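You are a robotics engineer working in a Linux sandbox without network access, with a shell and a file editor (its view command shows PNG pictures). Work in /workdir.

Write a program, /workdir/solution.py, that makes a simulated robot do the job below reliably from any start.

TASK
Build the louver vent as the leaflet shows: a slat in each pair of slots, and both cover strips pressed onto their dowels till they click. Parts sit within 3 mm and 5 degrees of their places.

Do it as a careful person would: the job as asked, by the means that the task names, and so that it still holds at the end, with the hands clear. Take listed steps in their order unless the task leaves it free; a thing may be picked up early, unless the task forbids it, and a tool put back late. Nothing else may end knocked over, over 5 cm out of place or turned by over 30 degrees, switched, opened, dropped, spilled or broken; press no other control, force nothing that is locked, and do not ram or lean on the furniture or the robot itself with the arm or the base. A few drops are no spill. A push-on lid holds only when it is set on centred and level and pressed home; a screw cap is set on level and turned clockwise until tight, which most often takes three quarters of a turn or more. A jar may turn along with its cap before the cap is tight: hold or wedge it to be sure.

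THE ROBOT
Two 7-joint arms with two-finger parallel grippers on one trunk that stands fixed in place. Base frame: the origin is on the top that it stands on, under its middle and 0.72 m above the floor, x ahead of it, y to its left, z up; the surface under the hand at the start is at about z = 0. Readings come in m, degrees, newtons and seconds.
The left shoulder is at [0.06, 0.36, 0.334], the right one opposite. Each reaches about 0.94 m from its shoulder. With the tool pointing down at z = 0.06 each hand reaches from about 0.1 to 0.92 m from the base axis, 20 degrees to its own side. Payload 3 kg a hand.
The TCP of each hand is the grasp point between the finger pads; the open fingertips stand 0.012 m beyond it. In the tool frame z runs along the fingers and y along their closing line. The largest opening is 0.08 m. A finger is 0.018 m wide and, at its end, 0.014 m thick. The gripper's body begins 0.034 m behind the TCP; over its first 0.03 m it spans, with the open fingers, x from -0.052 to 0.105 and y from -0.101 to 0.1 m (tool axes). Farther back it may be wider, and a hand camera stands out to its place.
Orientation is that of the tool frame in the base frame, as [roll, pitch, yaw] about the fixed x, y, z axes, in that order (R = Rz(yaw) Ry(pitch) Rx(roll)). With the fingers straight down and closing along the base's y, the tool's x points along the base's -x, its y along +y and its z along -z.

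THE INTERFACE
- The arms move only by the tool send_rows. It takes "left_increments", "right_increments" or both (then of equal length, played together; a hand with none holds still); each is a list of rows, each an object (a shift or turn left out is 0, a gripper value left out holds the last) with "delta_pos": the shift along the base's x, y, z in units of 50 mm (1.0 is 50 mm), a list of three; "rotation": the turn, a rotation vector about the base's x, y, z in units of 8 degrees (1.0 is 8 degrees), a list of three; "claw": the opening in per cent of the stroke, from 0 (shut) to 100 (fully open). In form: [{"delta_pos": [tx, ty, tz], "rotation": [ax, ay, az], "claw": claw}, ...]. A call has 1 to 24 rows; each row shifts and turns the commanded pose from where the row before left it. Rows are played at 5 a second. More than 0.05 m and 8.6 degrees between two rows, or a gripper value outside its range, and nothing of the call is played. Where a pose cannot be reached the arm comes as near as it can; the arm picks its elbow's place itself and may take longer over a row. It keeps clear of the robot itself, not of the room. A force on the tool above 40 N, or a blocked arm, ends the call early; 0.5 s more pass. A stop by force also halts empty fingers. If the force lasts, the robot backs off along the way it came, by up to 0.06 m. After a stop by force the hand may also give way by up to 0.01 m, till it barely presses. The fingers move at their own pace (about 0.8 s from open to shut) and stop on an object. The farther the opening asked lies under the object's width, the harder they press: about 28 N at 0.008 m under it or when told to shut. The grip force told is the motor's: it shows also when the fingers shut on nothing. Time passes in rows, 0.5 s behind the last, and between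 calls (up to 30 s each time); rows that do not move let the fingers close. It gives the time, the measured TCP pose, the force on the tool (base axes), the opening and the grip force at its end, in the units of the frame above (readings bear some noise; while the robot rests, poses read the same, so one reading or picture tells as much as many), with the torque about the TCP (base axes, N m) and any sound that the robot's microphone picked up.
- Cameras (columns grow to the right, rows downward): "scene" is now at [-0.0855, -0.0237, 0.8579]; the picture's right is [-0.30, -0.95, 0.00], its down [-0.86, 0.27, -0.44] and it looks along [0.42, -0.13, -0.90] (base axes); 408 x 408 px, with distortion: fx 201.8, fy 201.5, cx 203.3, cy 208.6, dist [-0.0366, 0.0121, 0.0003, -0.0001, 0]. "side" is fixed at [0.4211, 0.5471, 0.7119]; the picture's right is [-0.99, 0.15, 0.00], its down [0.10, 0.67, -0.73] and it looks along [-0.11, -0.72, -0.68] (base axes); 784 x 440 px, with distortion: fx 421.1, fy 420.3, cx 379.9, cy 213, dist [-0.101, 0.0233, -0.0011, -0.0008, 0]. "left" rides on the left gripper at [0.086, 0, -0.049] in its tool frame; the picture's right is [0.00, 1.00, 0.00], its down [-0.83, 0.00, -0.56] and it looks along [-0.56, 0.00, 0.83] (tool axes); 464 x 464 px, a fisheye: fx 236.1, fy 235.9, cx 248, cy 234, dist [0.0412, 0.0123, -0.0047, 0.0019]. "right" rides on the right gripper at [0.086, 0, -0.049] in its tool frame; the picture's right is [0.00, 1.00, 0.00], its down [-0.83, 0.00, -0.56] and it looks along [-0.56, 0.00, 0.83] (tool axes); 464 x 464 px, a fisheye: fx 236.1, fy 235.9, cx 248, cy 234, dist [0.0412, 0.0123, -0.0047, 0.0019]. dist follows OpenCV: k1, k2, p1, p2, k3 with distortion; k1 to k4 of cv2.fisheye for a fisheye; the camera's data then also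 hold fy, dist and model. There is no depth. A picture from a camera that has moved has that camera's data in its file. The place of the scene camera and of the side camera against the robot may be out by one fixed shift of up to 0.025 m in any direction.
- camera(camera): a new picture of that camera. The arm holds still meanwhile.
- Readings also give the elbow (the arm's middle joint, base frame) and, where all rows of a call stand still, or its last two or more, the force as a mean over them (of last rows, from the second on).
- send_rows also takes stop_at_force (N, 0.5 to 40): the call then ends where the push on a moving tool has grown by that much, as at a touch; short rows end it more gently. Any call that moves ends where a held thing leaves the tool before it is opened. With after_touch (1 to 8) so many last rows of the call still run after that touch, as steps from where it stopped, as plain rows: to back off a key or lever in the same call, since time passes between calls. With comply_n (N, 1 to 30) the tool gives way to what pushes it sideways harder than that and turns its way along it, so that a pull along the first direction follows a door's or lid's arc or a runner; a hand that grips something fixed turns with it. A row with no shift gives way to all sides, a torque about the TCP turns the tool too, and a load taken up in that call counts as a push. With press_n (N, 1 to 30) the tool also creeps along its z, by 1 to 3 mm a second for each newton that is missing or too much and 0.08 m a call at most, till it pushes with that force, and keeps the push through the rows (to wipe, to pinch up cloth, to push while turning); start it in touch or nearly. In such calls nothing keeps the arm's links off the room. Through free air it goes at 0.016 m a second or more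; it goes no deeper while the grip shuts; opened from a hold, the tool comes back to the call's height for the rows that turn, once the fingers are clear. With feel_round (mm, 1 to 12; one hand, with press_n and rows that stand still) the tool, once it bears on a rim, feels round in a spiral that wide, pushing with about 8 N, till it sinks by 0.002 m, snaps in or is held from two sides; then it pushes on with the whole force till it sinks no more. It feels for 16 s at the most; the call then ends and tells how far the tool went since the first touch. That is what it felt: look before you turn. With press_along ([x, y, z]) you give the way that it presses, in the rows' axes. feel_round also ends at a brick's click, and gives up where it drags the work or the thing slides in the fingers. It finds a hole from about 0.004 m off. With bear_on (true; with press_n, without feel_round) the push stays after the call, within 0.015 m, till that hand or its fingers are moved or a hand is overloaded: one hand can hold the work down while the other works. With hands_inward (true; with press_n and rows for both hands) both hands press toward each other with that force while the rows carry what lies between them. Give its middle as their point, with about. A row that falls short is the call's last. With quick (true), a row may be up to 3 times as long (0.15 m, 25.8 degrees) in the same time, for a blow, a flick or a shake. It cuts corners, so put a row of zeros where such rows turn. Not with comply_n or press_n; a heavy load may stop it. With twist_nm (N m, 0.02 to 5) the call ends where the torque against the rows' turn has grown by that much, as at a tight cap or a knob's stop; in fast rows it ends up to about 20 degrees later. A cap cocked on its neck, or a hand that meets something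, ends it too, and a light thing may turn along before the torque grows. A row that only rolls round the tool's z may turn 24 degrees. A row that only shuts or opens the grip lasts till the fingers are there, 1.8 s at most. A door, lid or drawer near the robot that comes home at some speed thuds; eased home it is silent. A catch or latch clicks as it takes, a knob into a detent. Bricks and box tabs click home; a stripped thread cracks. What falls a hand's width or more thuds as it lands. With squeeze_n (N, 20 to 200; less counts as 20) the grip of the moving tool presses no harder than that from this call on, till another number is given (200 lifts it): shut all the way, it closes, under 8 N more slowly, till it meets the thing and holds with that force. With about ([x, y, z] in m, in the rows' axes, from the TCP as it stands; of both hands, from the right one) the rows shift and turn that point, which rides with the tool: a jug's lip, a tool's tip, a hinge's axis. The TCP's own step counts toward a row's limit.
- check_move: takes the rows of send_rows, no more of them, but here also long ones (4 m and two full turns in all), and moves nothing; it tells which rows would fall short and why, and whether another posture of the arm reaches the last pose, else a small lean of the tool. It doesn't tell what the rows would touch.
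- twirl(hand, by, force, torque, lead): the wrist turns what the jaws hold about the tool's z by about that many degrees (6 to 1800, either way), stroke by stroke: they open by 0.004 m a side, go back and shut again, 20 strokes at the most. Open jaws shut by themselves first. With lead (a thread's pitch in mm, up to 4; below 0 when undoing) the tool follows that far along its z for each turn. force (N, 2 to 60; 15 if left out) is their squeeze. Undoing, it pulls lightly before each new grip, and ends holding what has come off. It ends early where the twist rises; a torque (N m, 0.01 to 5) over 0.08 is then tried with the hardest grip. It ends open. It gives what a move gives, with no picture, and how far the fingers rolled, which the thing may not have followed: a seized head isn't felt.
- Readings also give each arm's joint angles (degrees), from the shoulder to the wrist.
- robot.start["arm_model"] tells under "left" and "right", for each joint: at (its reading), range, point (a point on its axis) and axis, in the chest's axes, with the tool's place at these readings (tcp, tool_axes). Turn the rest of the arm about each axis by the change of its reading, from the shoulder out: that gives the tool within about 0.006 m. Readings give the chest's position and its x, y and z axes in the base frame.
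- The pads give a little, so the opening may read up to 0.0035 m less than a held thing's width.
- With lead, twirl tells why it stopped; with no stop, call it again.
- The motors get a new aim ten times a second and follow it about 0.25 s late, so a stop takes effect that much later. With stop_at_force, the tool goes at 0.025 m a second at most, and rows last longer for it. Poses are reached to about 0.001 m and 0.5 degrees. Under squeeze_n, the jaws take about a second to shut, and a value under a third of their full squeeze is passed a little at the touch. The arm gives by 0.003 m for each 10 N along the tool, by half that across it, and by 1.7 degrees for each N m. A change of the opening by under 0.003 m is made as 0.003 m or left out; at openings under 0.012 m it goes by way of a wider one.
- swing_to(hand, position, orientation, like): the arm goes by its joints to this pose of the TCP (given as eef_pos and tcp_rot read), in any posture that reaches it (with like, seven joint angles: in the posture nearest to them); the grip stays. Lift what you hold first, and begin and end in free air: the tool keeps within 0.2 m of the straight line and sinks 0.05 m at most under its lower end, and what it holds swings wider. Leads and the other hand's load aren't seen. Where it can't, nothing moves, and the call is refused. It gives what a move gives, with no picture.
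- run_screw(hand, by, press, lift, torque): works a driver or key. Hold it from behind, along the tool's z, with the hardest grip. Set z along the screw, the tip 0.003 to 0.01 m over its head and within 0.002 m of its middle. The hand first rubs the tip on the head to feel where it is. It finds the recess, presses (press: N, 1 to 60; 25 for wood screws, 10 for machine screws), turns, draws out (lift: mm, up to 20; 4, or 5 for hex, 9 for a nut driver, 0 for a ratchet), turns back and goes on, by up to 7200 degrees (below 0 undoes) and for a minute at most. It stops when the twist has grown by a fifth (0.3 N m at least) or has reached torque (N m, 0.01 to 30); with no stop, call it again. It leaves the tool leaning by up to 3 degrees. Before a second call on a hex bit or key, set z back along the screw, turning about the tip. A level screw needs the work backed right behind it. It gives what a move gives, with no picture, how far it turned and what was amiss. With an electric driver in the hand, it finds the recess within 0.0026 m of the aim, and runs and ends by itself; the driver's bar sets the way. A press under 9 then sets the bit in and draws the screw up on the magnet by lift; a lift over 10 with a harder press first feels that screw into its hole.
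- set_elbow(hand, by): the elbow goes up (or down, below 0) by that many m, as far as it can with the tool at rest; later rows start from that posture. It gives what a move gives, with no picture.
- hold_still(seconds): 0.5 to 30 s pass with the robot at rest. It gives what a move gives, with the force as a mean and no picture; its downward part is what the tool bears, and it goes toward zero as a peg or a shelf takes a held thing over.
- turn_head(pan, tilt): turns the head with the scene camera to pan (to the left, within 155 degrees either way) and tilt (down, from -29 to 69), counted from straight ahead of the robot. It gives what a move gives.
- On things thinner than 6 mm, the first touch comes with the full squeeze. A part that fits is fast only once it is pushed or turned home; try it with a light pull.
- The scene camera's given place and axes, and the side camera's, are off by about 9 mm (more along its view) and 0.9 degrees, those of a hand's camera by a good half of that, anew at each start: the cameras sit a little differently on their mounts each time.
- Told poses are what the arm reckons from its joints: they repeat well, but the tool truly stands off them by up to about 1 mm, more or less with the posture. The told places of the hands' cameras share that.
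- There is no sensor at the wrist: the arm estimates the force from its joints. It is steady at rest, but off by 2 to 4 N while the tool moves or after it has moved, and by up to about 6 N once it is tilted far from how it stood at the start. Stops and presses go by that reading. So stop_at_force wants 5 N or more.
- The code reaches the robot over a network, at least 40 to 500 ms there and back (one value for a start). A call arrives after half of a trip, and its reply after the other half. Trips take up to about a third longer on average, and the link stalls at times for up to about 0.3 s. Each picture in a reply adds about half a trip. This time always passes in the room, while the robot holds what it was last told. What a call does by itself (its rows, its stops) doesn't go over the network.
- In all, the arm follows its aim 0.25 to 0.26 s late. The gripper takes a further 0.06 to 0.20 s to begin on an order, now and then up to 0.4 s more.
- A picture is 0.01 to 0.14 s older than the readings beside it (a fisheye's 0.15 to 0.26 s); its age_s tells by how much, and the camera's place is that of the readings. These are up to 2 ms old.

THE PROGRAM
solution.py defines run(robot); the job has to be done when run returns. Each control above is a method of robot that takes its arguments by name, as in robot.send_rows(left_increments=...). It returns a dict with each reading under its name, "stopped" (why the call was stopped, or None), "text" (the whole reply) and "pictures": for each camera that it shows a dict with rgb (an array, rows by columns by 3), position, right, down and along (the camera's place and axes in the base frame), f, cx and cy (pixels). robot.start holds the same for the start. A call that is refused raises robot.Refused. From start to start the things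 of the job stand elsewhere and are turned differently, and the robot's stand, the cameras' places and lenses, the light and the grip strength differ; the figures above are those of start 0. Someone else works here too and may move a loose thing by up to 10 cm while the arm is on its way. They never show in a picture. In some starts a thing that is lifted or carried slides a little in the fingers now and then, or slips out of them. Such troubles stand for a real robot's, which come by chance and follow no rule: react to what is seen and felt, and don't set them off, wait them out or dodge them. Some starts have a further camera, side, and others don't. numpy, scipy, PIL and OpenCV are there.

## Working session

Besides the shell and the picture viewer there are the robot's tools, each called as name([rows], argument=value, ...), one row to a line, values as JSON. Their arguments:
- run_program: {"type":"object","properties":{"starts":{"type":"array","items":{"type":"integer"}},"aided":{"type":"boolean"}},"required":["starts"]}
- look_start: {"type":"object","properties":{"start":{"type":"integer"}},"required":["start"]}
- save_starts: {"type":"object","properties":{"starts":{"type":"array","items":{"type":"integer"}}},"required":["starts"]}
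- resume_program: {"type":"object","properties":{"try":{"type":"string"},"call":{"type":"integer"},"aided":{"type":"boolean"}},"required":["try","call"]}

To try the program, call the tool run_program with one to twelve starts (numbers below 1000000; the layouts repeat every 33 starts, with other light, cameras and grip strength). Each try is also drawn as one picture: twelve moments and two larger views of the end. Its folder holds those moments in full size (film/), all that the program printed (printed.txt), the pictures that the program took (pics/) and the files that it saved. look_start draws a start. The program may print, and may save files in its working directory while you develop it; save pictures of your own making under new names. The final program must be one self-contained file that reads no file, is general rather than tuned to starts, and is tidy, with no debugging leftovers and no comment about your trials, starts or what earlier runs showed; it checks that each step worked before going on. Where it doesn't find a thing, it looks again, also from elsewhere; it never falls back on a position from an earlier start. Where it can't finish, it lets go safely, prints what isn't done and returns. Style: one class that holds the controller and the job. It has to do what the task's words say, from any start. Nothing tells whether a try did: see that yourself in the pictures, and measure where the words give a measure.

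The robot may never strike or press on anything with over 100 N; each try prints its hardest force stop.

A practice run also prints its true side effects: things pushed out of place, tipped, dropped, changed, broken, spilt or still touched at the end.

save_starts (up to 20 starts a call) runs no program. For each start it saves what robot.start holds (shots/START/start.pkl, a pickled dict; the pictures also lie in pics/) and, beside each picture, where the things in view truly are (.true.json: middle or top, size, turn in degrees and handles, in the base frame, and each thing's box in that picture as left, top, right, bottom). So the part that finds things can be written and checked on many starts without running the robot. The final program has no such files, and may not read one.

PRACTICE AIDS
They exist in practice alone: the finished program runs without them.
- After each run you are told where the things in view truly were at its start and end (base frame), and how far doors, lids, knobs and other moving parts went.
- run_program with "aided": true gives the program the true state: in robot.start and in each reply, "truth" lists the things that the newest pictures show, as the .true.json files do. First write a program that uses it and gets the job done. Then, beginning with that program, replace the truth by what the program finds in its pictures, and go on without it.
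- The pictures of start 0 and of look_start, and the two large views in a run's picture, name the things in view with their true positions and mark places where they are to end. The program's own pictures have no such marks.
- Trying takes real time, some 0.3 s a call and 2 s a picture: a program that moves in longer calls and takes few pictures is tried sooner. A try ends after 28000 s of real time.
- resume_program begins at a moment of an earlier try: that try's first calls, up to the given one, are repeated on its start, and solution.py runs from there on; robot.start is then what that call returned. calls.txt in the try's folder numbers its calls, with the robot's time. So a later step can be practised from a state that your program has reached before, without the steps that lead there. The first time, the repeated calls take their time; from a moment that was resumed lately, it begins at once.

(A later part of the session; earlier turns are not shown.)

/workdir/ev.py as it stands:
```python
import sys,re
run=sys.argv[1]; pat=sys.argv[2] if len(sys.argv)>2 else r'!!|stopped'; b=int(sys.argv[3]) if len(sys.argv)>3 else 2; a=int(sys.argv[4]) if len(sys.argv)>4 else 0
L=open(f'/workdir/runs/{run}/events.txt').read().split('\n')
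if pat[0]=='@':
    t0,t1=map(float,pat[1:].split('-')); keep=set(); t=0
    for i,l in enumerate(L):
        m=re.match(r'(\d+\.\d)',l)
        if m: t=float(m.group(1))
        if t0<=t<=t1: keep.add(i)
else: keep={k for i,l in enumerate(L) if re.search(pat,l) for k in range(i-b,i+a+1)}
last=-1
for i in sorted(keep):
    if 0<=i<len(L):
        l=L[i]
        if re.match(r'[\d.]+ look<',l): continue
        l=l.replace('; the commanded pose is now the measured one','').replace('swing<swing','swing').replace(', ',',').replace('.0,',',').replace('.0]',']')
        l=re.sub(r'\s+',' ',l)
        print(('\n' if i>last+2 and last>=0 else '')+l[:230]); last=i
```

```bash
cd /workdir && cat dev.py src/90_dev.py; python3 ev.py 060_start184 @1850-2110 | cut -c1-170 | head -120
```

```text
import importlib.util,sys,glob,time,os
from show import *
np.set_printoptions(suppress=True,linewidth=200,precision=2)
src=''.join(open(f'/workdir/src/{n}.py').read() for n in ('10_head','30_arm','40_vision','50_job'))
exec(compile(src,'sol','exec'))
def job(L):
    while L[0].get('parent'): L=load(L[0]['parent'])
    j=LouverJob(SimpleNamespace(start=L[0]['start']))
    j.mount={h:j.read_mount(h) for h in HANDS}; j.arm={h:j.read_arm(h) for h in HANDS}
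    j.views=[j.develop(e['hand'],e['pic'],e['tool'],e['opening']) for e in L[:2]]
    return j
def V(j,e): return j.develop(e['hand'],e['pic'],e['tool'],e['opening'])
RUNS=['010_start0']+[f'012_start{s}' for s in (28,7,16,1,3,4,5)]
def truth(e,name): return [t for t in e['truth'] if t['name']==name]
def g8(x,lo=0,hi=1): return np.clip((x-lo)/(hi-lo)*255,0,255).astype(np.uint8)
light=lambda v:v.light
brown=lambda v:v.brown
def six(T): return np.r_[T[:3,3]*1e3,Rotation.from_matrix(T[:3,:3]).as_rotvec(degrees=True)]
def calib(j,L,verbose=False,n=4):
    f=j.search(j.views,(0.35,0,0.025),0.5,0.005,range(0,180,4),j.frame_score,0.1,(0.3,0.2))[0][1]
    E=j.frame_edges(); j.frames={}
    t=[t for t in L[0]['start']['truth'] if t['name']=='louver frame'][0]; j.true=shift(*t['centre'][:2])@turn('z',t['yaw'])
    for h in HANDS:
        vs=[V(j,e) for e in L if e['tag']=='cal' and e['hand']==h][:n]
        c=at_height(j.search(vs[:1],f[:3,3],0.04,0.002,heading(f[:,0])+np.arange(-5,6),j.frame_score,0.1,(0.3,0.2))[0][1],0)
        r=[j.fit(vs[:1],E,light,c@turn('z',a)@shift(z=z),(.004,.004,.005,.7,.7,1.0)) for a in (0,180) for z in (-.009,0,.009)]
        b=max(r,key=lambda x:x.met)
        flat=shift(*b.pose[:2,3])@turn('z',heading(b.pose[:,0]))
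        m0=j.mount[h]; j.mount[h]=inv(vs[0].tool)@shift(z=-b.pose[2,3])@j.camera(vs[0])
        r2=j.fit(vs,E,light,flat,(.003,.003,.0001,.03,.03,.3),(.003,.5))
        j.mount[h]=j.mount[h]@r2.mount; m=inv(m0)@j.mount[h]
        r3=j.fit(vs,E,light,r2.pose,(.001,.001,.0001,.02,.02,.1),(.001,.2))
        j.mount[h]=j.mount[h]@r3.mount; j.frames[h]=r3.pose
        if verbose: print(' ',h[0],np.round([x.met for x in r+[r2,r3]],2),six(inv(j.true)@r3.pose),six(m@r3.mount),np.abs(six(r3.mount)).max().round(2))
def draw(j,v,items,scale=2,box=None):
    im=cv2.resize((v.rgb*(0.6+0.4*v.clear[...,None])).astype(np.uint8),None,fx=scale,fy=scale,interpolation=cv2.INTER_CUBIC)
    for (E,p),c in zip(items,[(0,255,0),(0,255,255),(255,0,255)]):
        for u,w in (j.project(v,carry(p,E[:,0]))+0.5)*scale-0.5:
            if 0<=u<im.shape[1] and 0<=w<im.shape[0]: cv2.circle(im,(int(round(u)),int(round(w))),1,c,-1)
    return im if box is None else np.ascontiguousarray(im[box[1]*scale:box[3]*scale,box[0]*scale:box[2]*scale])
def job2(L):
    j=job(L)
    for e in L:
        if e['frame'] is not None: j.frames[e['hand']]=j.frame=e['frame']; j.mount[e['hand']]=e['mount']
    j.outline_bench(j.views); return j
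def near(p,T):
    if not T: return 999
    return min(np.linalg.norm(np.array(t['centre'][:2])-p[:2,3]) for t in T)*1e3
def held_truth(e,name):
    T=[t for t in e['truth'] if t['name']==name]
    return min(T,key=lambda t:np.linalg.norm(np.array(t['centre'])-e['tool'][:3,3])) if T else None
def restore(j,e):
    for k,v in e['world'].items(): setattr(j,k,list(v))
def desc(p,size=None):
    size=size or FLAT
    c=carry(p,(0,0,size[2]/2))*1e3
    return f"[{c[0]:.1f},{c[1]:.1f},{c[2]:.1f}] yaw{(heading(p[:,0])+90)%180-90:.1f} pitch{math.degrees(math.asin(np.clip(p[2,0],-1,1))):.1f} roll{math.degrees(math.asin(np.clip(p[2,1],-1,1))):.1f}"
def tdesc(e,p,name):
    T=[t for t in e['truth'] if t['name']==name]
    t=min(T,key=lambda t:np.linalg.norm(np.array(t['centre'])-p)); return f"{np.round(np.array(t['centre'])*1e3).astype(int).tolist()} yaw{t['yaw']} tilt{t['tilt']} z{np.round(np.array(t['foot_top_z'])*1e3).astype(int).tolist()}"


# ======================= DEV ONLY =======================
def run(robot):
    import pickle, traceback, sys, random
    log, events, trail, flags = [], [], [], []
    rnd = random.Random(str(robot.start['left_eef_pos']) + str(robot.start['chest position']) + str(CFG.get('seed')))
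    class Dev(LouverJob):
        fuse = None; drops = 0; offset = 0
        def look(self, hand):
            self.send(hand, [{}])
            r = self.robot.camera(camera=hand)
            tag = sys._getframe(1).f_code.co_name
            tag = sys._getframe(2).f_code.co_name if tag == '<listcomp>' else tag
            log.append(dict(tag=tag, hand=hand, pic=r['pictures'][hand], tool=self.tool(hand), truth=r.get('truth'), opening=self.opening(hand),
                            state={k: v for k, v in self.state.items() if k not in ('pictures', 'truth', 'arm_model')}, mount=self.mount[hand].copy(),
                            frame=self.frames.get(hand), fits=[],
                            world={k: list(getattr(self, k)) for k in ('empty', 'slats', 'strips', 'grooves', 'covers')}, lost=self.lost))
            events.append(f"{self.state['clock']:.1f} look#{len(log)-1} {tag} {hand}")
            return self.develop(hand, r['pictures'][hand], self.tool(hand), self.opening(hand))
        def fit(self, views, edges, channel, pose, doubt, mount_doubt=(0, 0)):
            f = super().fit(views, edges, channel, pose, doubt, mount_doubt)
            log[-1]['fits'].append((edges.astype(np.float32), pose, f.pose, f.met))
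            d = inv(pose) @ f.pose
            if len(log[-1]['fits']) < 4: events.append(f"      fit n={len(edges)} met={f.met:.2f} {np.round(d[:3,3]*1e3,1)} {np.round(Rotation.from_matrix(d[:3,:3]).as_rotvec(degrees=True),1)}")
            return f
        def note(self, r):
            super().note(r)
            fr = sys._getframe(1); names = []
            while fr and len(names) < 4:
                if fr.f_code.co_name not in ('send', 'note', 'wrapped') and fr.f_code.co_name not in names: names.append(fr.f_code.co_name)
                fr = fr.f_back
            extra = [l[:200] for l in r['text'].split('\n') if l.startswith(('heard', 'stopped')) or 'felt' in l or 'first touch' in l or 'short' in l or 'out of reach' in l]
            h = self.last
            events.append(f"{r['clock']:.1f} {'<'.join(names[:3])} {h[0]} {np.round(np.array(r[h+'_eef_pos'])*1e3,1).tolist()} {r[h+'_tcp_rot']} F={r[h+'_contact_force']} o={r[h+'_opening']} q={np.round(r[h+'_joint angles']).astype(int).tolist()} {extra or ''}")
            if 'left the tool' in str(r['stopped']): flag('SLIP')
            if 'passed its limit' in str(r['stopped']): flag('HIT ' + '<'.join(names[:3]))
            if r.get('truth'): trail.append((r['clock'], r['truth']))
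        def send(self, hand, rows, **o):
            self.last = hand
            if self.state['clock'] > CFG.get('limit', 1500): CFG['limit'] = 1e9; raise RuntimeError('time')
            if self.fuse is not None and any('delta_pos' in r for r in rows):
                if len(rows) > self.fuse:
                    rows = [dict(r) for r in rows[:self.fuse + 3]]; rows[self.fuse]['claw'] = (self.opening(hand) + 0.02) / 0.0008
                    self.fuse = None; self.drops += 1
                    super().send(hand, rows, **o); events.append('!! forced drop')
                    super().send(hand, [{}, {}, {'claw': 0}]); self.state['stopped'] = 'forced'
                    return
                self.fuse -= len(rows)
            super().send(hand, rows, **o)
        def swing(self, hand, pose):
            self.last = hand; refusal.clear(); ok = super().swing(hand, pose)
            if not ok: flag(f"swing failed {hand} {np.round(pose[:3,3],3)}"); events.append(f'!! {refusal}')
            return ok
        def insert_slat(self, plan):
            fresh = plan.groove is not None
            if fresh and rnd.random() < CFG.get('hard', 0):
                U = rnd.uniform; side = np.sign(carry(inv(self.frame), plan.groove[:3, 3])[0]); kind = rnd.choice(CFG.get('kinds', 'ffssl'))
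                for _ in range(60):
                    if kind == 'f': t = self.frame @ shift(side * U(0.19, 0.245), U(-0.09, 0.09)) @ turn('z', 90 + U(-12, 12))
                    if kind == 's': t = level(plan.groove, 0) @ shift(U(-0.07, 0.07), U(-0.07, 0.07)) @ turn('z', U(-25, 25))
                    if kind == 'l': t = self.leaflet @ shift(U(-0.08, 0.1), np.sign(plan.groove[1, 3] - self.frame[1, 3]) * U(0.22, 0.33)) @ turn('z', U(-90, 90))
                    ts = [at_height(t, 0.1) @ turn('z', f) @ DOWN @ turn('x', U(-12, 12)) for f in (0, 180)]
                    t = min(ts, key=lambda t: apart(t @ inv(plan.grip), self.aim[plan.hand])[1]); g = t @ inv(plan.grip)
                    if self.strain(plan.hand, g) < math.inf and self.clearance(g, SLAT, self.obstacles(t, self.sheets())) > 0.015:
                        self.withdraw(plan.hand, CARRY); gate = self.gate(plan.hand, g, CARRY)
                        if self.sweep(plan.hand, plan.grip, gate @ plan.grip) and self.move(plan.hand, at_height(g, gate[2, 3])):
                            self.grip(plan.hand, 0.026); self.send(plan.hand, [{}, {}, {'claw': 0}]); self.drops += 1
                            events.append(f'!! put {kind}')
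                        return False
            if fresh and rnd.random() < CFG.get('slat', 0): self.fuse = rnd.randrange(0, CFG.get('span', 22))
            self.offset = rnd.choice((-1, 1)) * rnd.uniform(*CFG.get('off', (0.004, 0.004))) if fresh and rnd.random() < CFG.get('miss', 0) else 0
            self.blind = bool(self.offset) and rnd.random() < CFG.get('blind', 0)
            if self.blind: events.append('!! blind')
            try: return super().insert_slat(plan)
            finally: self.fuse = None; self.blind = False
        blind = False
        def load(self, hand):
            f = super().load(hand); events.append(f"      load {f @ self.tool(hand)[:3, 2]:.2f}"); return f * (not self.blind)
        def measure_frame(self, view):
            f = super().measure_frame(view); off, self.offset = self.offset, 0
            if f is None: flag('frame lost'); return None
            if np.ndim(off) == 0: off = shift(y=off)
            if np.abs(off - np.eye(4)).max() > 0: events.append(f'!! forced miss {off[:2, 3] * 1e3} {heading(off[:, 0]):.2f}')
            return f @ off
        def set_strip(self, plan, rail):
            if rnd.random() < CFG.get('strip', 0): self.fuse = rnd.randrange(0, 20)
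            if CFG.get('smiss'): a = rnd.uniform(0, 6.28); self.offset = shift(0.002 * math.cos(a), 0.002 * math.sin(a)) @ turn('z', rnd.uniform(-.5, .5))
            try: return super().set_strip(plan, rail)
            finally: self.fuse = None
        def climb(self, views, size, pose):
            r = super().climb(views, size, pose); log[-1].setdefault('climbs', []).append((pose, *r)); return r
        def find_stray(self, size, centre):
            p = super().find_stray(size, centre); log[-1]['stray'] = (size, centre, p)
            flag(f"stray#{len(log)-1}" + (' none' if p is None else ''), p is None); return p
        def build_strips(self):
            for k in range(len(self.strips) if CFG.get('post') else 0):
                strip = min((s for s in self.strips if s[0, 3] > 0.14), key=lambda s: s[0, 3], default=None)
                for _ in range(40 if strip is not None and k == 0 else 0):
                    t = shift(rnd.uniform(0.07, 0.115), rnd.uniform(-0.14, 0.14), 0.012) @ turn('z', 90 + rnd.uniform(-25, 25)) @ DOWN
                    pts = block(t, STRIP)
                    if np.hypot(pts[:, 0], pts[:, 1]).min() < 0.06 or any(np.linalg.norm(pts[:, :2] - a.shoulder[:2], axis=1).min() < 0.11 for a in self.arm.values()): continue
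                    plan = self.choose([strip], STRIP, lambda *_: [(0, t @ turn('z', f)) for f in (0, 180)])
                    if plan and self.fetch(plan, self.locate_strip):
                        h = plan.hand; goal = plan.place @ inv(plan.grip); gate = self.gate(h, goal, CARRY)
                        ok = self.bring(plan, gate @ plan.grip) and self.move(h, at_height(goal, CARRY), raised(goal, 0.02))
                        self.move(h, raised(goal, -0.003), step=0.004, stop_at_force=7); self.grip(h, 0.034); self.lift_off(h)
                        flag(f"laid {ok} {np.round((self.tool(h) @ plan.grip)[:2, 3], 3)} {heading(t[:, 0]):.0f}"); self.strips = []
                        break
            super().build_strips()
        def drag(self, size, pose): flag('drag', False); return super().drag(size, pose)
        def slide(self, plan, way, on_top):
            p = self.tried[-1]; s = carry(inv(p), plan.part[:3, 3])[0]
            events.append(f"!! {plan.hand[0]} s{s * 1e3:.0f} w{way[0] * 1e3:.0f},{way[1] * 1e3:.0f}"); super().slide(plan, way, on_top)
    def flag(text, show=True):
        events.append('!! ' + text)
        if show: flags.append(f"{job.state['clock']:.0f}s {text}")
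    def watch(name, bad):
        f = getattr(Dev, name)
        def wrapped(self, *a, **k):
            r = f(self, *a, **k)
            if bad(r): flag(name + ' x')
            return r
        setattr(Dev, name, wrapped)
    for name in ('take', 'insert_slat', 'slat_is_home', 'press_strip', 'travel', 'sweep'): watch(name, lambda r: not r)
    for name in ('locate_slat', 'locate_strip', 'hand_over'): watch(name, lambda r: r is None)
    class Spy:
        def __getattr__(self, name):
            f = getattr(robot, name)
            if name not in ('swing_to', 'send_rows'): return f
            def call(**k):
                try: return f(**k)
                except robot.Refused as e:
                    refusal.append(str(e)[:300])
                    if name == 'send_rows': flag('REFUSED ' + str(e)[:100])
                    raise
            return call
    refusal = []
    if 'parent' in CFG:
        import base64
        snap = pickle.loads(base64.b64decode(SNAP)); start = robot.start
        Dev.read_arm = lambda self, h: SimpleNamespace(**snap['arm'][h]); Dev.read_mount = lambda self, h: snap['mount'][h]
        job = Dev(Spy()); job.__dict__.update({k: v for k, v in snap.items() if k not in ('arm', 'state')})
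        CFG['limit'] += start['clock']; job.last = 'left'
        for name in ('survey', 'outline_bench', 'list_slats', 'list_strips'):
            setattr(job, name, lambda *a, name=name: delattr(job, name))
        if not job.empty: job.build_slats = lambda: None
    else: job = Dev(Spy())
    if CFG.get('skip'):
        job.empty = []; job.build_slats = lambda: None
    try: job.run()
    except Exception: traceback.print_exc(file=sys.stdout)
    if log: log[0]['start'] = robot.start; log[0]['trail'] = trail; log[0]['parent'] = CFG.get('parent')
    pickle.dump(log, open('log.pkl', 'wb')); open('events.txt', 'w').write('\n'.join(events) + '\n')
    print('empty', job.empty, 'covers', len(job.covers), 'forced', job.drops, '; '.join(flags[:8]))
1852.0 move<withdraw<bring r [443.2,-287.6,105] [-179.9,-0.1,-11] F=[-0.2,1.3,2.1] o=0.0372 q=[7,2,4,158,0,19,-158] 
1857.7 move<sweep<<genexpr> r [351.2,-49.2,172.9] [134.9,-0.1,-165] F=[-1.9,1,0.2] o=0.0372 q=[22,-4,16,154,80,43,-46] 
1858.8 look#142 present right
 fit n=112 met=0.75 [-0.8 -0. 3.9] [-0. 0.2 -0. ]
 fit n=112 met=0.75 [-0.1 -0. 0.1] [-0. -0. -0.]
1861.0 grip<hand_over<recover_slat l [340.6,360.5,660.4] [-180,-20,179.9] F=[1.3,1.3,-0.2] o=0.026 q=[1,-24,-1,90,0,134,0] 
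1864.1 swing<hand_over<recover_slat l [410.8,67.5,254.4] [-133.8,-13.2,-177.7] F=[-0.6,2.8,0.4] o=0.026 q=[26,-11,2,149,69,49,-15] 
1865.5 move<hand_over<recover_slat l [425.4,12.1,197.7] [-133.8,-13.2,-177.8] F=[-1.1,2.3,0.2] o=0.026 q=[29,3,6,142,78,43,-22] 
1867.6 move<hand_over<recover_slat l [430,-7.8,176.7] [-133.8,-13.1,-177.8] F=[0.3,2.9,0.6] o=0.026 q=[30,8,7,138,81,41,-24] 
1869.0 grip<hand_over<recover_slat l [430.2,-7.6,176.8] [-133.8,-13.3,-177.6] F=[0.5,2.1,0.7] o=0.0052 q=[30,8,7,138,81,41,-24] 
1870.3 grip<hand_over<recover_slat r [352.2,-49.2,172.5] [134.9,-0.1,-164.9] F=[-2.4,0.7,2] o=0.0563 q=[22,-4,16,154,80,43,-46] 
1872.2 move<hand_over<recover_slat r [371.5,-124.6,251] [134.9,-0.1,-165] F=[-1.3,0.6,0.2] o=0.0563 q=[16,-20,5,157,61,56,-35] 
1875.2 swing<park<travel r [339.6,-360.4,660.2] [-179.9,-19.8,179.9] F=[-0.5,2.2,1.8] o=0.0563 q=[0,-24,0,90,0,133,0] 
1879.2 swing<travel<hand_over l [426.1,-0.6,150.4] [-152.7,-16,-8.4] F=[0.4,-0.1,-0.5] o=0.0052 q=[49,16,3,127,-39,54,-104] 
1880.5 move<sweep<<genexpr> l [414.9,-0.6,105.5] [-152.8,-16,-8.3] F=[0.3,0.4,0.1] o=0.0052 q=[50,21,3,128,-42,50,-99] 
1881.5 move<bring<insert_slat l [415.1,-0.4,87.7] [-152.8,-16,-8.3] F=[-0.4,0.3,0.2] o=0.0052 q=[50,23,3,127,-43,48,-97] 
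1882.7 look#143 present left
 fit n=112 met=0.95 [-0.3 -0.6 -0.6] [ 0.1 -0.2 -0.1]
 fit n=112 met=0.95 [ 0. -0. 0.] [ 0. -0. 0.]
 fit n=390 met=0.98 [-1.3 0.2 0.3] [-0. -0.1 0. ]
1884.8 move<settle<enter_slots l [426.5,-5.6,76.6] [-153.4,-19.8,-9.7] F=[0.5,0.6,0.1] o=0.0052 q=[53,25,-1,126,-48,45,-93] 
1886.3 move<settle<enter_slots l [426.1,-5.3,76.2] [-153.8,-20.3,-9.5] F=[0.2,0.4,-0.4] o=0.0052 q=[53,25,-1,127,-49,44,-92] 
1887.7 move<settle<enter_slots l [426.2,-6,76.6] [-153.4,-19.7,-9.7] F=[1.9,-0.2,1.3] o=0.0052 q=[53,25,-1,126,-48,45,-93] 
1889.2 move<settle<enter_slots l [426.5,-6.4,77.1] [-153.4,-19.7,-9.7] F=[0.4,0.8,-0.4] o=0.0052 q=[53,25,-1,126,-48,45,-93] 
 load -0.10
1892.9 move<enter_slots<insert_slat l [424.9,0.3,62.5] [-154.1,-16.5,-7.6] F=[-1.8,-1.1,0.5] o=0.0052 q=[51,27,0,126,-45,44,-95] 
 load -2.57
1894.2 grip<enter_slots<insert_slat l [426,1.4,61.2] [-154.1,-16.5,-7.6] F=[0.4,0.2,0.4] o=0.0122 q=[51,27,0,126,-45,44,-95] 
1895.2 enter_slots<insert_slat<build_slats l [426,1.2,61.4] [-154.1,-16.5,-7.6] F=[0.4,0.2,0.4] o=0.0122 q=[51,27,0,126,-45,44,-95] 
1896.9 move<enter_slots<insert_slat l [426.9,-9.1,83.5] [-154.1,-16.5,-7.6] F=[0.6,0.3,-0.3] o=0.0122 q=[51,25,1,125,-43,47,-97] 
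1899.1 move<slat_is_home<build_slats l [426.7,30.7,125.3] [-154.1,-16.5,-7.6] F=[1.1,0.3,-0.4] o=0.0122 q=[48,16,1,132,-43,48,-101] 
1900.2 look#144 slat_is_home left
 fit n=390 met=0.85 [-0.9 0.1 0.6] [ 0. -0.1 0. ]
1902.1 grip<fetch<fetch_slat l [426.2,30.4,125.2] [-154.1,-16.5,-7.6] F=[1.5,0.1,-0.2] o=0.0262 q=[48,16,1,132,-43,48,-101] 
1904.1 swing<travel<fetch l [446.3,223,125] [179.9,-23.8,38.9] F=[1.3,0.6,-0.7] o=0.0262 q=[23,1,-3,155,-63,23,-63] 
1906.0 move<travel<fetch l [532,221.6,87.8] [180,-24,38.9] F=[0.2,0.9,0.4] o=0.0262 q=[18,17,-2,140,-65,21,-64] 
1907.1 look#145 fetch left
!! locate_slat x
1909.5 move<withdraw<park l [446.1,222.2,125.7] [179.8,-24.1,38.9] F=[0.8,0.1,-0.2] o=0.0262 q=[18,1,1,155,-64,23,-62] 
1912.7 swing<park<survey l [340.1,359.6,500.6] [180,-19.6,-179.9] F=[0.7,1.9,0.7] o=0.0262 q=[1,-36,-1,125,0,110,1] 
1914.7 swing<park<survey r [340.3,-359.7,500.1] [-179.9,-20,-179.9] F=[-0.3,0.9,3.9] o=0.0563 q=[0,-35,0,125,0,110,0] 
1915.8 look#146 survey left
1917.5 look#147 survey right
1919.7 grip<look_round<list_slats l [340.1,359.6,499.4] [180,-20.1,-179.9] F=[0.9,2.1,0.6] o=0.0799 q=[1,-35,-1,125,0,110,1] 
1921.8 swing<park<travel r [340,-360.2,659.9] [-179.9,-19.8,-179.9] F=[-0.8,1.6,1.8] o=0.0563 q=[0,-24,0,90,0,133,0] 
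1923.9 swing<travel<look_round l [446.4,233,220.2] [179.9,-19.9,179.6] F=[0.3,2.2,0.8] o=0.0799 q=[14,-4,2,139,6,65,12] 
1925.6 move<travel<look_round l [518.7,232.7,219.7] [-180,-19.9,179.6] F=[0.2,1.7,0.7] o=0.0799 q=[12,7,2,125,5,68,11] 
1926.7 look#148 look_round left
1929.1 grip<look_round<list_slats r [340,-360.1,659.9] [-179.9,-19.9,-179.9] F=[-0.8,1.8,1.3] o=0.0799 q=[0,-24,0,90,0,133,0] 
1930.8 move<withdraw<park l [446.4,232.7,219.9] [-180,-19.7,179.6] F=[1.3,2.3,-0.6] o=0.0799 q=[13,-4,3,139,6,64,12] 
1933.5 swing<park<travel l [339.5,360,660.4] [-179.9,-19.8,-180] F=[0.1,2,-0.4] o=0.0799 q=[0,-24,0,90,0,133,0] 
1936.1 swing<travel<look_round r [439.1,-414,219.9] [-179.8,-19.9,179.6] F=[0.5,1.5,1.6] o=0.0799 q=[-3,-8,-4,143,-3,65,-5] 
1937.2 look#149 look_round right
1939.8 grip<fetch<fetch_slat r [438.9,-413.9,219.7] [-179.8,-19.8,179.6] F=[0.2,1.8,1.8] o=0.0258 q=[-3,-8,-4,143,-3,65,-5] 
1944.3 swing<travel<fetch r [446.7,227.9,124.7] [179.8,-11.9,32.9] F=[0.5,0.9,3.6] o=0.0258 q=[56,37,1,100,-10,33,-148] 
1946.3 move<travel<fetch r [531,227.4,88.2] [179.9,-11.9,32.8] F=[-1,1.1,3.4] o=0.0258 q=[50,49,2,85,-10,35,-154] 
1947.4 look#150 fetch right
!! locate_slat x
1949.0 grip<look_round<find_stray l [339.8,359.9,660.1] [-179.9,-20,-180] F=[-0.1,1.9,-0.4] o=0.0799 q=[0,-24,0,90,0,133,0] 
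1950.9 move<withdraw<park r [445.6,227.3,125.4] [-180,-12.2,32.9] F=[1,1.7,3.5] o=0.0258 q=[56,37,2,100,-11,32,-147] 
1955.5 swing<park<travel r [339.5,-360.2,660.2] [179.9,-20,179.9] F=[0.4,2,1.7] o=0.0258 q=[0,-24,0,90,0,133,0] 
1958.2 swing<travel<look_round l [446.9,237.9,219.9] [179.8,-20.1,179.9] F=[0.2,1.6,0.3] o=0.0799 q=[13,-4,3,139,6,65,12] 
1959.9 move<travel<look_round l [506.3,237.7,220.1] [179.8,-20.1,179.9] F=[1.4,1.8,-0.1] o=0.0799 q=[12,5,2,127,5,67,11] 
1961.0 look#151 look_round left
1963.3 move<withdraw<travel l [446.5,237.8,219.7] [179.8,-19.9,179.9] F=[0.1,1.7,0.5] o=0.0799 q=[12,-4,3,139,6,65,12] 
1964.8 swing<travel<look_round l [447.2,348,159.7] [179.9,-20.1,179.9] F=[0.8,1.6,0.7] o=0.0799 q=[5,1,-4,144,1,56,1] 
1966.5 move<travel<look_round l [506.8,347.8,159.9] [179.8,-20.1,179.9] F=[-0.5,1.4,0.5] o=0.0799 q=[5,9,-4,132,1,59,1] 
1967.6 look#152 look_round left
1969.9 move<withdraw<travel l [447,347.9,159.5] [179.8,-19.9,179.9] F=[1,1.6,1.6] o=0.0799 q=[5,0,-4,144,0,55,1] 
1971.3 swing<travel<look_round l [416.4,237.3,160.2] [179.7,-20,-180] F=[0.5,1.7,0.3] o=0.0799 q=[13,-1,4,146,7,54,12] 
1972.4 look#153 look_round left
1974.6 swing<travel<look_round l [445.8,127.3,160] [179.9,-20.1,179.8] F=[0.1,2.2,0.4] o=0.0799 q=[27,8,1,134,11,56,20] 
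1976.2 move<travel<look_round l [505.9,127.3,159.9] [-180,-20.1,179.8] F=[0.5,1.8,-0.7] o=0.0799 q=[25,16,0,122,10,60,19] 
1977.4 look#154 look_round left
!! stray#154
1987.7 move<withdraw<park l [445.7,127.4,159.7] [-180,-19.9,179.8] F=[0.3,1.5,0.7] o=0.0799 q=[26,8,2,134,11,56,20] 
1990.1 swing<park<survey l [340.3,359.5,500.1] [179.9,-19.7,-179.9] F=[1.4,1.5,1.3] o=0.0799 q=[0,-35,0,125,0,110,0] 
1992.1 swing<park<survey r [339.7,-360.3,500] [179.9,-20.1,180] F=[1.1,2,4.1] o=0.0258 q=[0,-35,0,125,0,110,0] 
1993.2 look#155 survey left
1994.9 look#156 survey right
1996.7 grip<look_round<list_slats l [340.3,359.5,500.1] [179.8,-19.9,-179.9] F=[1.6,1.5,1.5] o=0.0799 q=[0,-35,0,125,0,110,0] 
1998.7 swing<park<travel r [339.7,-359.4,660.3] [179.9,-19.9,180] F=[-1.6,1.9,1.3] o=0.0258 q=[0,-24,0,90,0,133,0] 
2001.7 swing<travel<look_round l [446.1,228.7,219.7] [179.9,-19.9,179.8] F=[0.6,1.3,0.1] o=0.0799 q=[14,-4,2,138,6,65,13] 
2003.4 move<travel<look_round l [518.4,228.8,220.4] [179.9,-19.9,179.8] F=[0.4,1.6,0.6] o=0.0799 q=[13,7,1,125,5,68,12] 
2004.5 look#157 look_round left
2007.1 grip<look_round<list_slats r [339.8,-359.5,660.1] [179.9,-20.1,-180] F=[-1.7,3,1.8] o=0.0799 q=[0,-24,0,90,0,133,0] 
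2008.8 move<withdraw<park l [445.5,229.4,219.9] [179.9,-19.7,179.8] F=[0.5,1.5,1] o=0.0799 q=[14,-4,2,139,6,64,13] 
2011.7 swing<park<travel l [339.8,360.2,660.8] [180,-19.8,179.8] F=[0.7,0.9,-1] o=0.0799 q=[1,-24,0,90,0,133,0] 
2014.5 swing<travel<look_round r [443.7,-405.6,219.6] [180,-20,179.9] F=[0,2.6,3.4] o=0.0799 q=[-2,-7,-4,142,-3,65,-4] 
2015.9 move<travel<look_round r [455.1,-405.9,219.9] [180,-20,179.9] F=[1.1,1.5,2.8] o=0.0799 q=[-2,-5,-4,140,-2,65,-4] 
2017.0 look#158 look_round right
2019.9 grip<fetch<fetch_slat l [340.1,360,660.6] [180,-19.9,179.8] F=[0.7,0.8,-0.8] o=0.0263 q=[1,-24,0,90,0,133,0] 
2021.1 move<withdraw<park r [443.8,-405.7,219.9] [180,-19.9,179.8] F=[1,1.2,3.6] o=0.0799 q=[-2,-7,-4,142,-3,65,-4] 
2023.8 swing<park<travel r [340.4,-359.6,659.9] [-179.6,-19.7,179.7] F=[-0.3,1.5,1.4] o=0.0799 q=[0,-24,0,90,0,133,0] 
2028.4 swing<travel<fetch l [445.9,227,125.3] [179.9,-12.1,33.1] F=[0.6,1.8,0] o=0.0263 q=[14,0,3,158,-34,17,-98] 
2030.3 move<travel<fetch l [529.8,226.8,87.8] [179.9,-12.1,33.2] F=[0.1,-0.2,0.5] o=0.0263 q=[16,16,-2,143,-33,15,-101] 
2031.4 look#159 fetch left
!! locate_slat x
2034.6 move<withdraw<park l [446.4,226.9,125.3] [179.9,-12.1,33.2] F=[1.2,0.8,-0.2] o=0.0263 q=[16,0,1,158,-33,17,-98] 
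2038.0 swing<park<survey l [340.4,359.6,500.7] [-179.8,-19.8,180] F=[-0.1,1.9,0.9] o=0.0263 q=[0,-35,0,125,0,110,0] 
2040.1 swing<park<survey r [339.8,-359.8,499.6] [179.9,-20,179.9] F=[-1,1.9,2.2] o=0.0799 q=[0,-35,0,125,0,110,0] 
2041.3 look#160 survey left
2043.0 look#161 survey right
2045.0 grip<look_round<list_slats l [340.4,359.7,500.2] [-179.8,-20,180] F=[0,2,1.1] o=0.0799 q=[0,-35,0,125,0,110,0] 
2047.2 swing<park<travel r [339.8,-360.1,660.4] [179.9,-19.8,179.9] F=[-1,0.4,1.7] o=0.0799 q=[0,-24,0,90,0,133,0] 
2050.1 swing<travel<look_round l [446.6,224.9,220.2] [179.9,-20,179.8] F=[0.1,1.3,1] o=0.0799 q=[15,-4,2,138,6,65,13] 
2051.7 move<travel<look_round l [508.4,224.7,219.8] [179.9,-20.1,179.8] F=[0.2,2.5,0.8] o=0.0799 q=[14,6,1,126,5,67,12] 
2052.8 look#162 look_round left
2054.9 grip<look_round<list_slats r [339.8,-360.1,660.2] [179.9,-19.9,179.9] F=[-0.5,0.4,2.3] o=0.0799 q=[0,-24,0,90,0,133,0] 
2056.7 move<withdraw<park l [445.7,224.4,220.5] [-180,-19.9,179.9] F=[0.6,1.8,1.1] o=0.0799 q=[15,-4,2,138,6,65,13] 
2059.5 swing<park<travel l [340,360.4,660.3] [-180,-19.7,180] F=[1,1.6,0.1] o=0.0799 q=[0,-24,0,90,0,133,0] 
2062.2 swing<travel<look_round r [443.6,-400.5,219.7] [-180,-20.1,179.7] F=[-0.1,2.1,2.9] o=0.0799 q=[-2,-7,-3,142,-2,65,-4] 
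2063.5 move<travel<look_round r [450.7,-400.4,219.7] [-180,-20.1,179.8] F=[-1.4,1.7,3.1] o=0.0799 q=[-2,-6,-3,141,-2,65,-4] 
2064.6 look#163 look_round right
2067.2 grip<fetch<fetch_slat l [340,360.4,660.3] [180,-19.8,179.9] F=[1.1,1.7,-0.2] o=0.0265 q=[0,-24,0,90,0,133,0] 
2068.5 move<withdraw<park r [443.6,-400.6,219.5] [-180,-20.1,179.8] F=[-2,2.4,3.2] o=0.0799 q=[-2,-7,-3,142,-2,65,-4] 
2071.2 swing<park<travel r [339.3,-360,659.6] [180,-19.9,-180] F=[0.5,1.8,4.2] o=0.0799 q=[0,-24,0,91,0,133,0] 
2074.4 swing<travel<fetch l [446.1,277.9,125.5] [-180,-17.9,-140.8] F=[-0.8,1.8,0.9] o=0.0265 q=[2,3,6,148,19,42,32] 
2076.9 move<travel<fetch l [597.8,277.6,88.3] [-180,-17.9,-140.8] F=[0.4,2.6,0.8] o=0.0265 q=[7,27,-1,118,17,49,32] 
2078.2 look#164 fetch left
```

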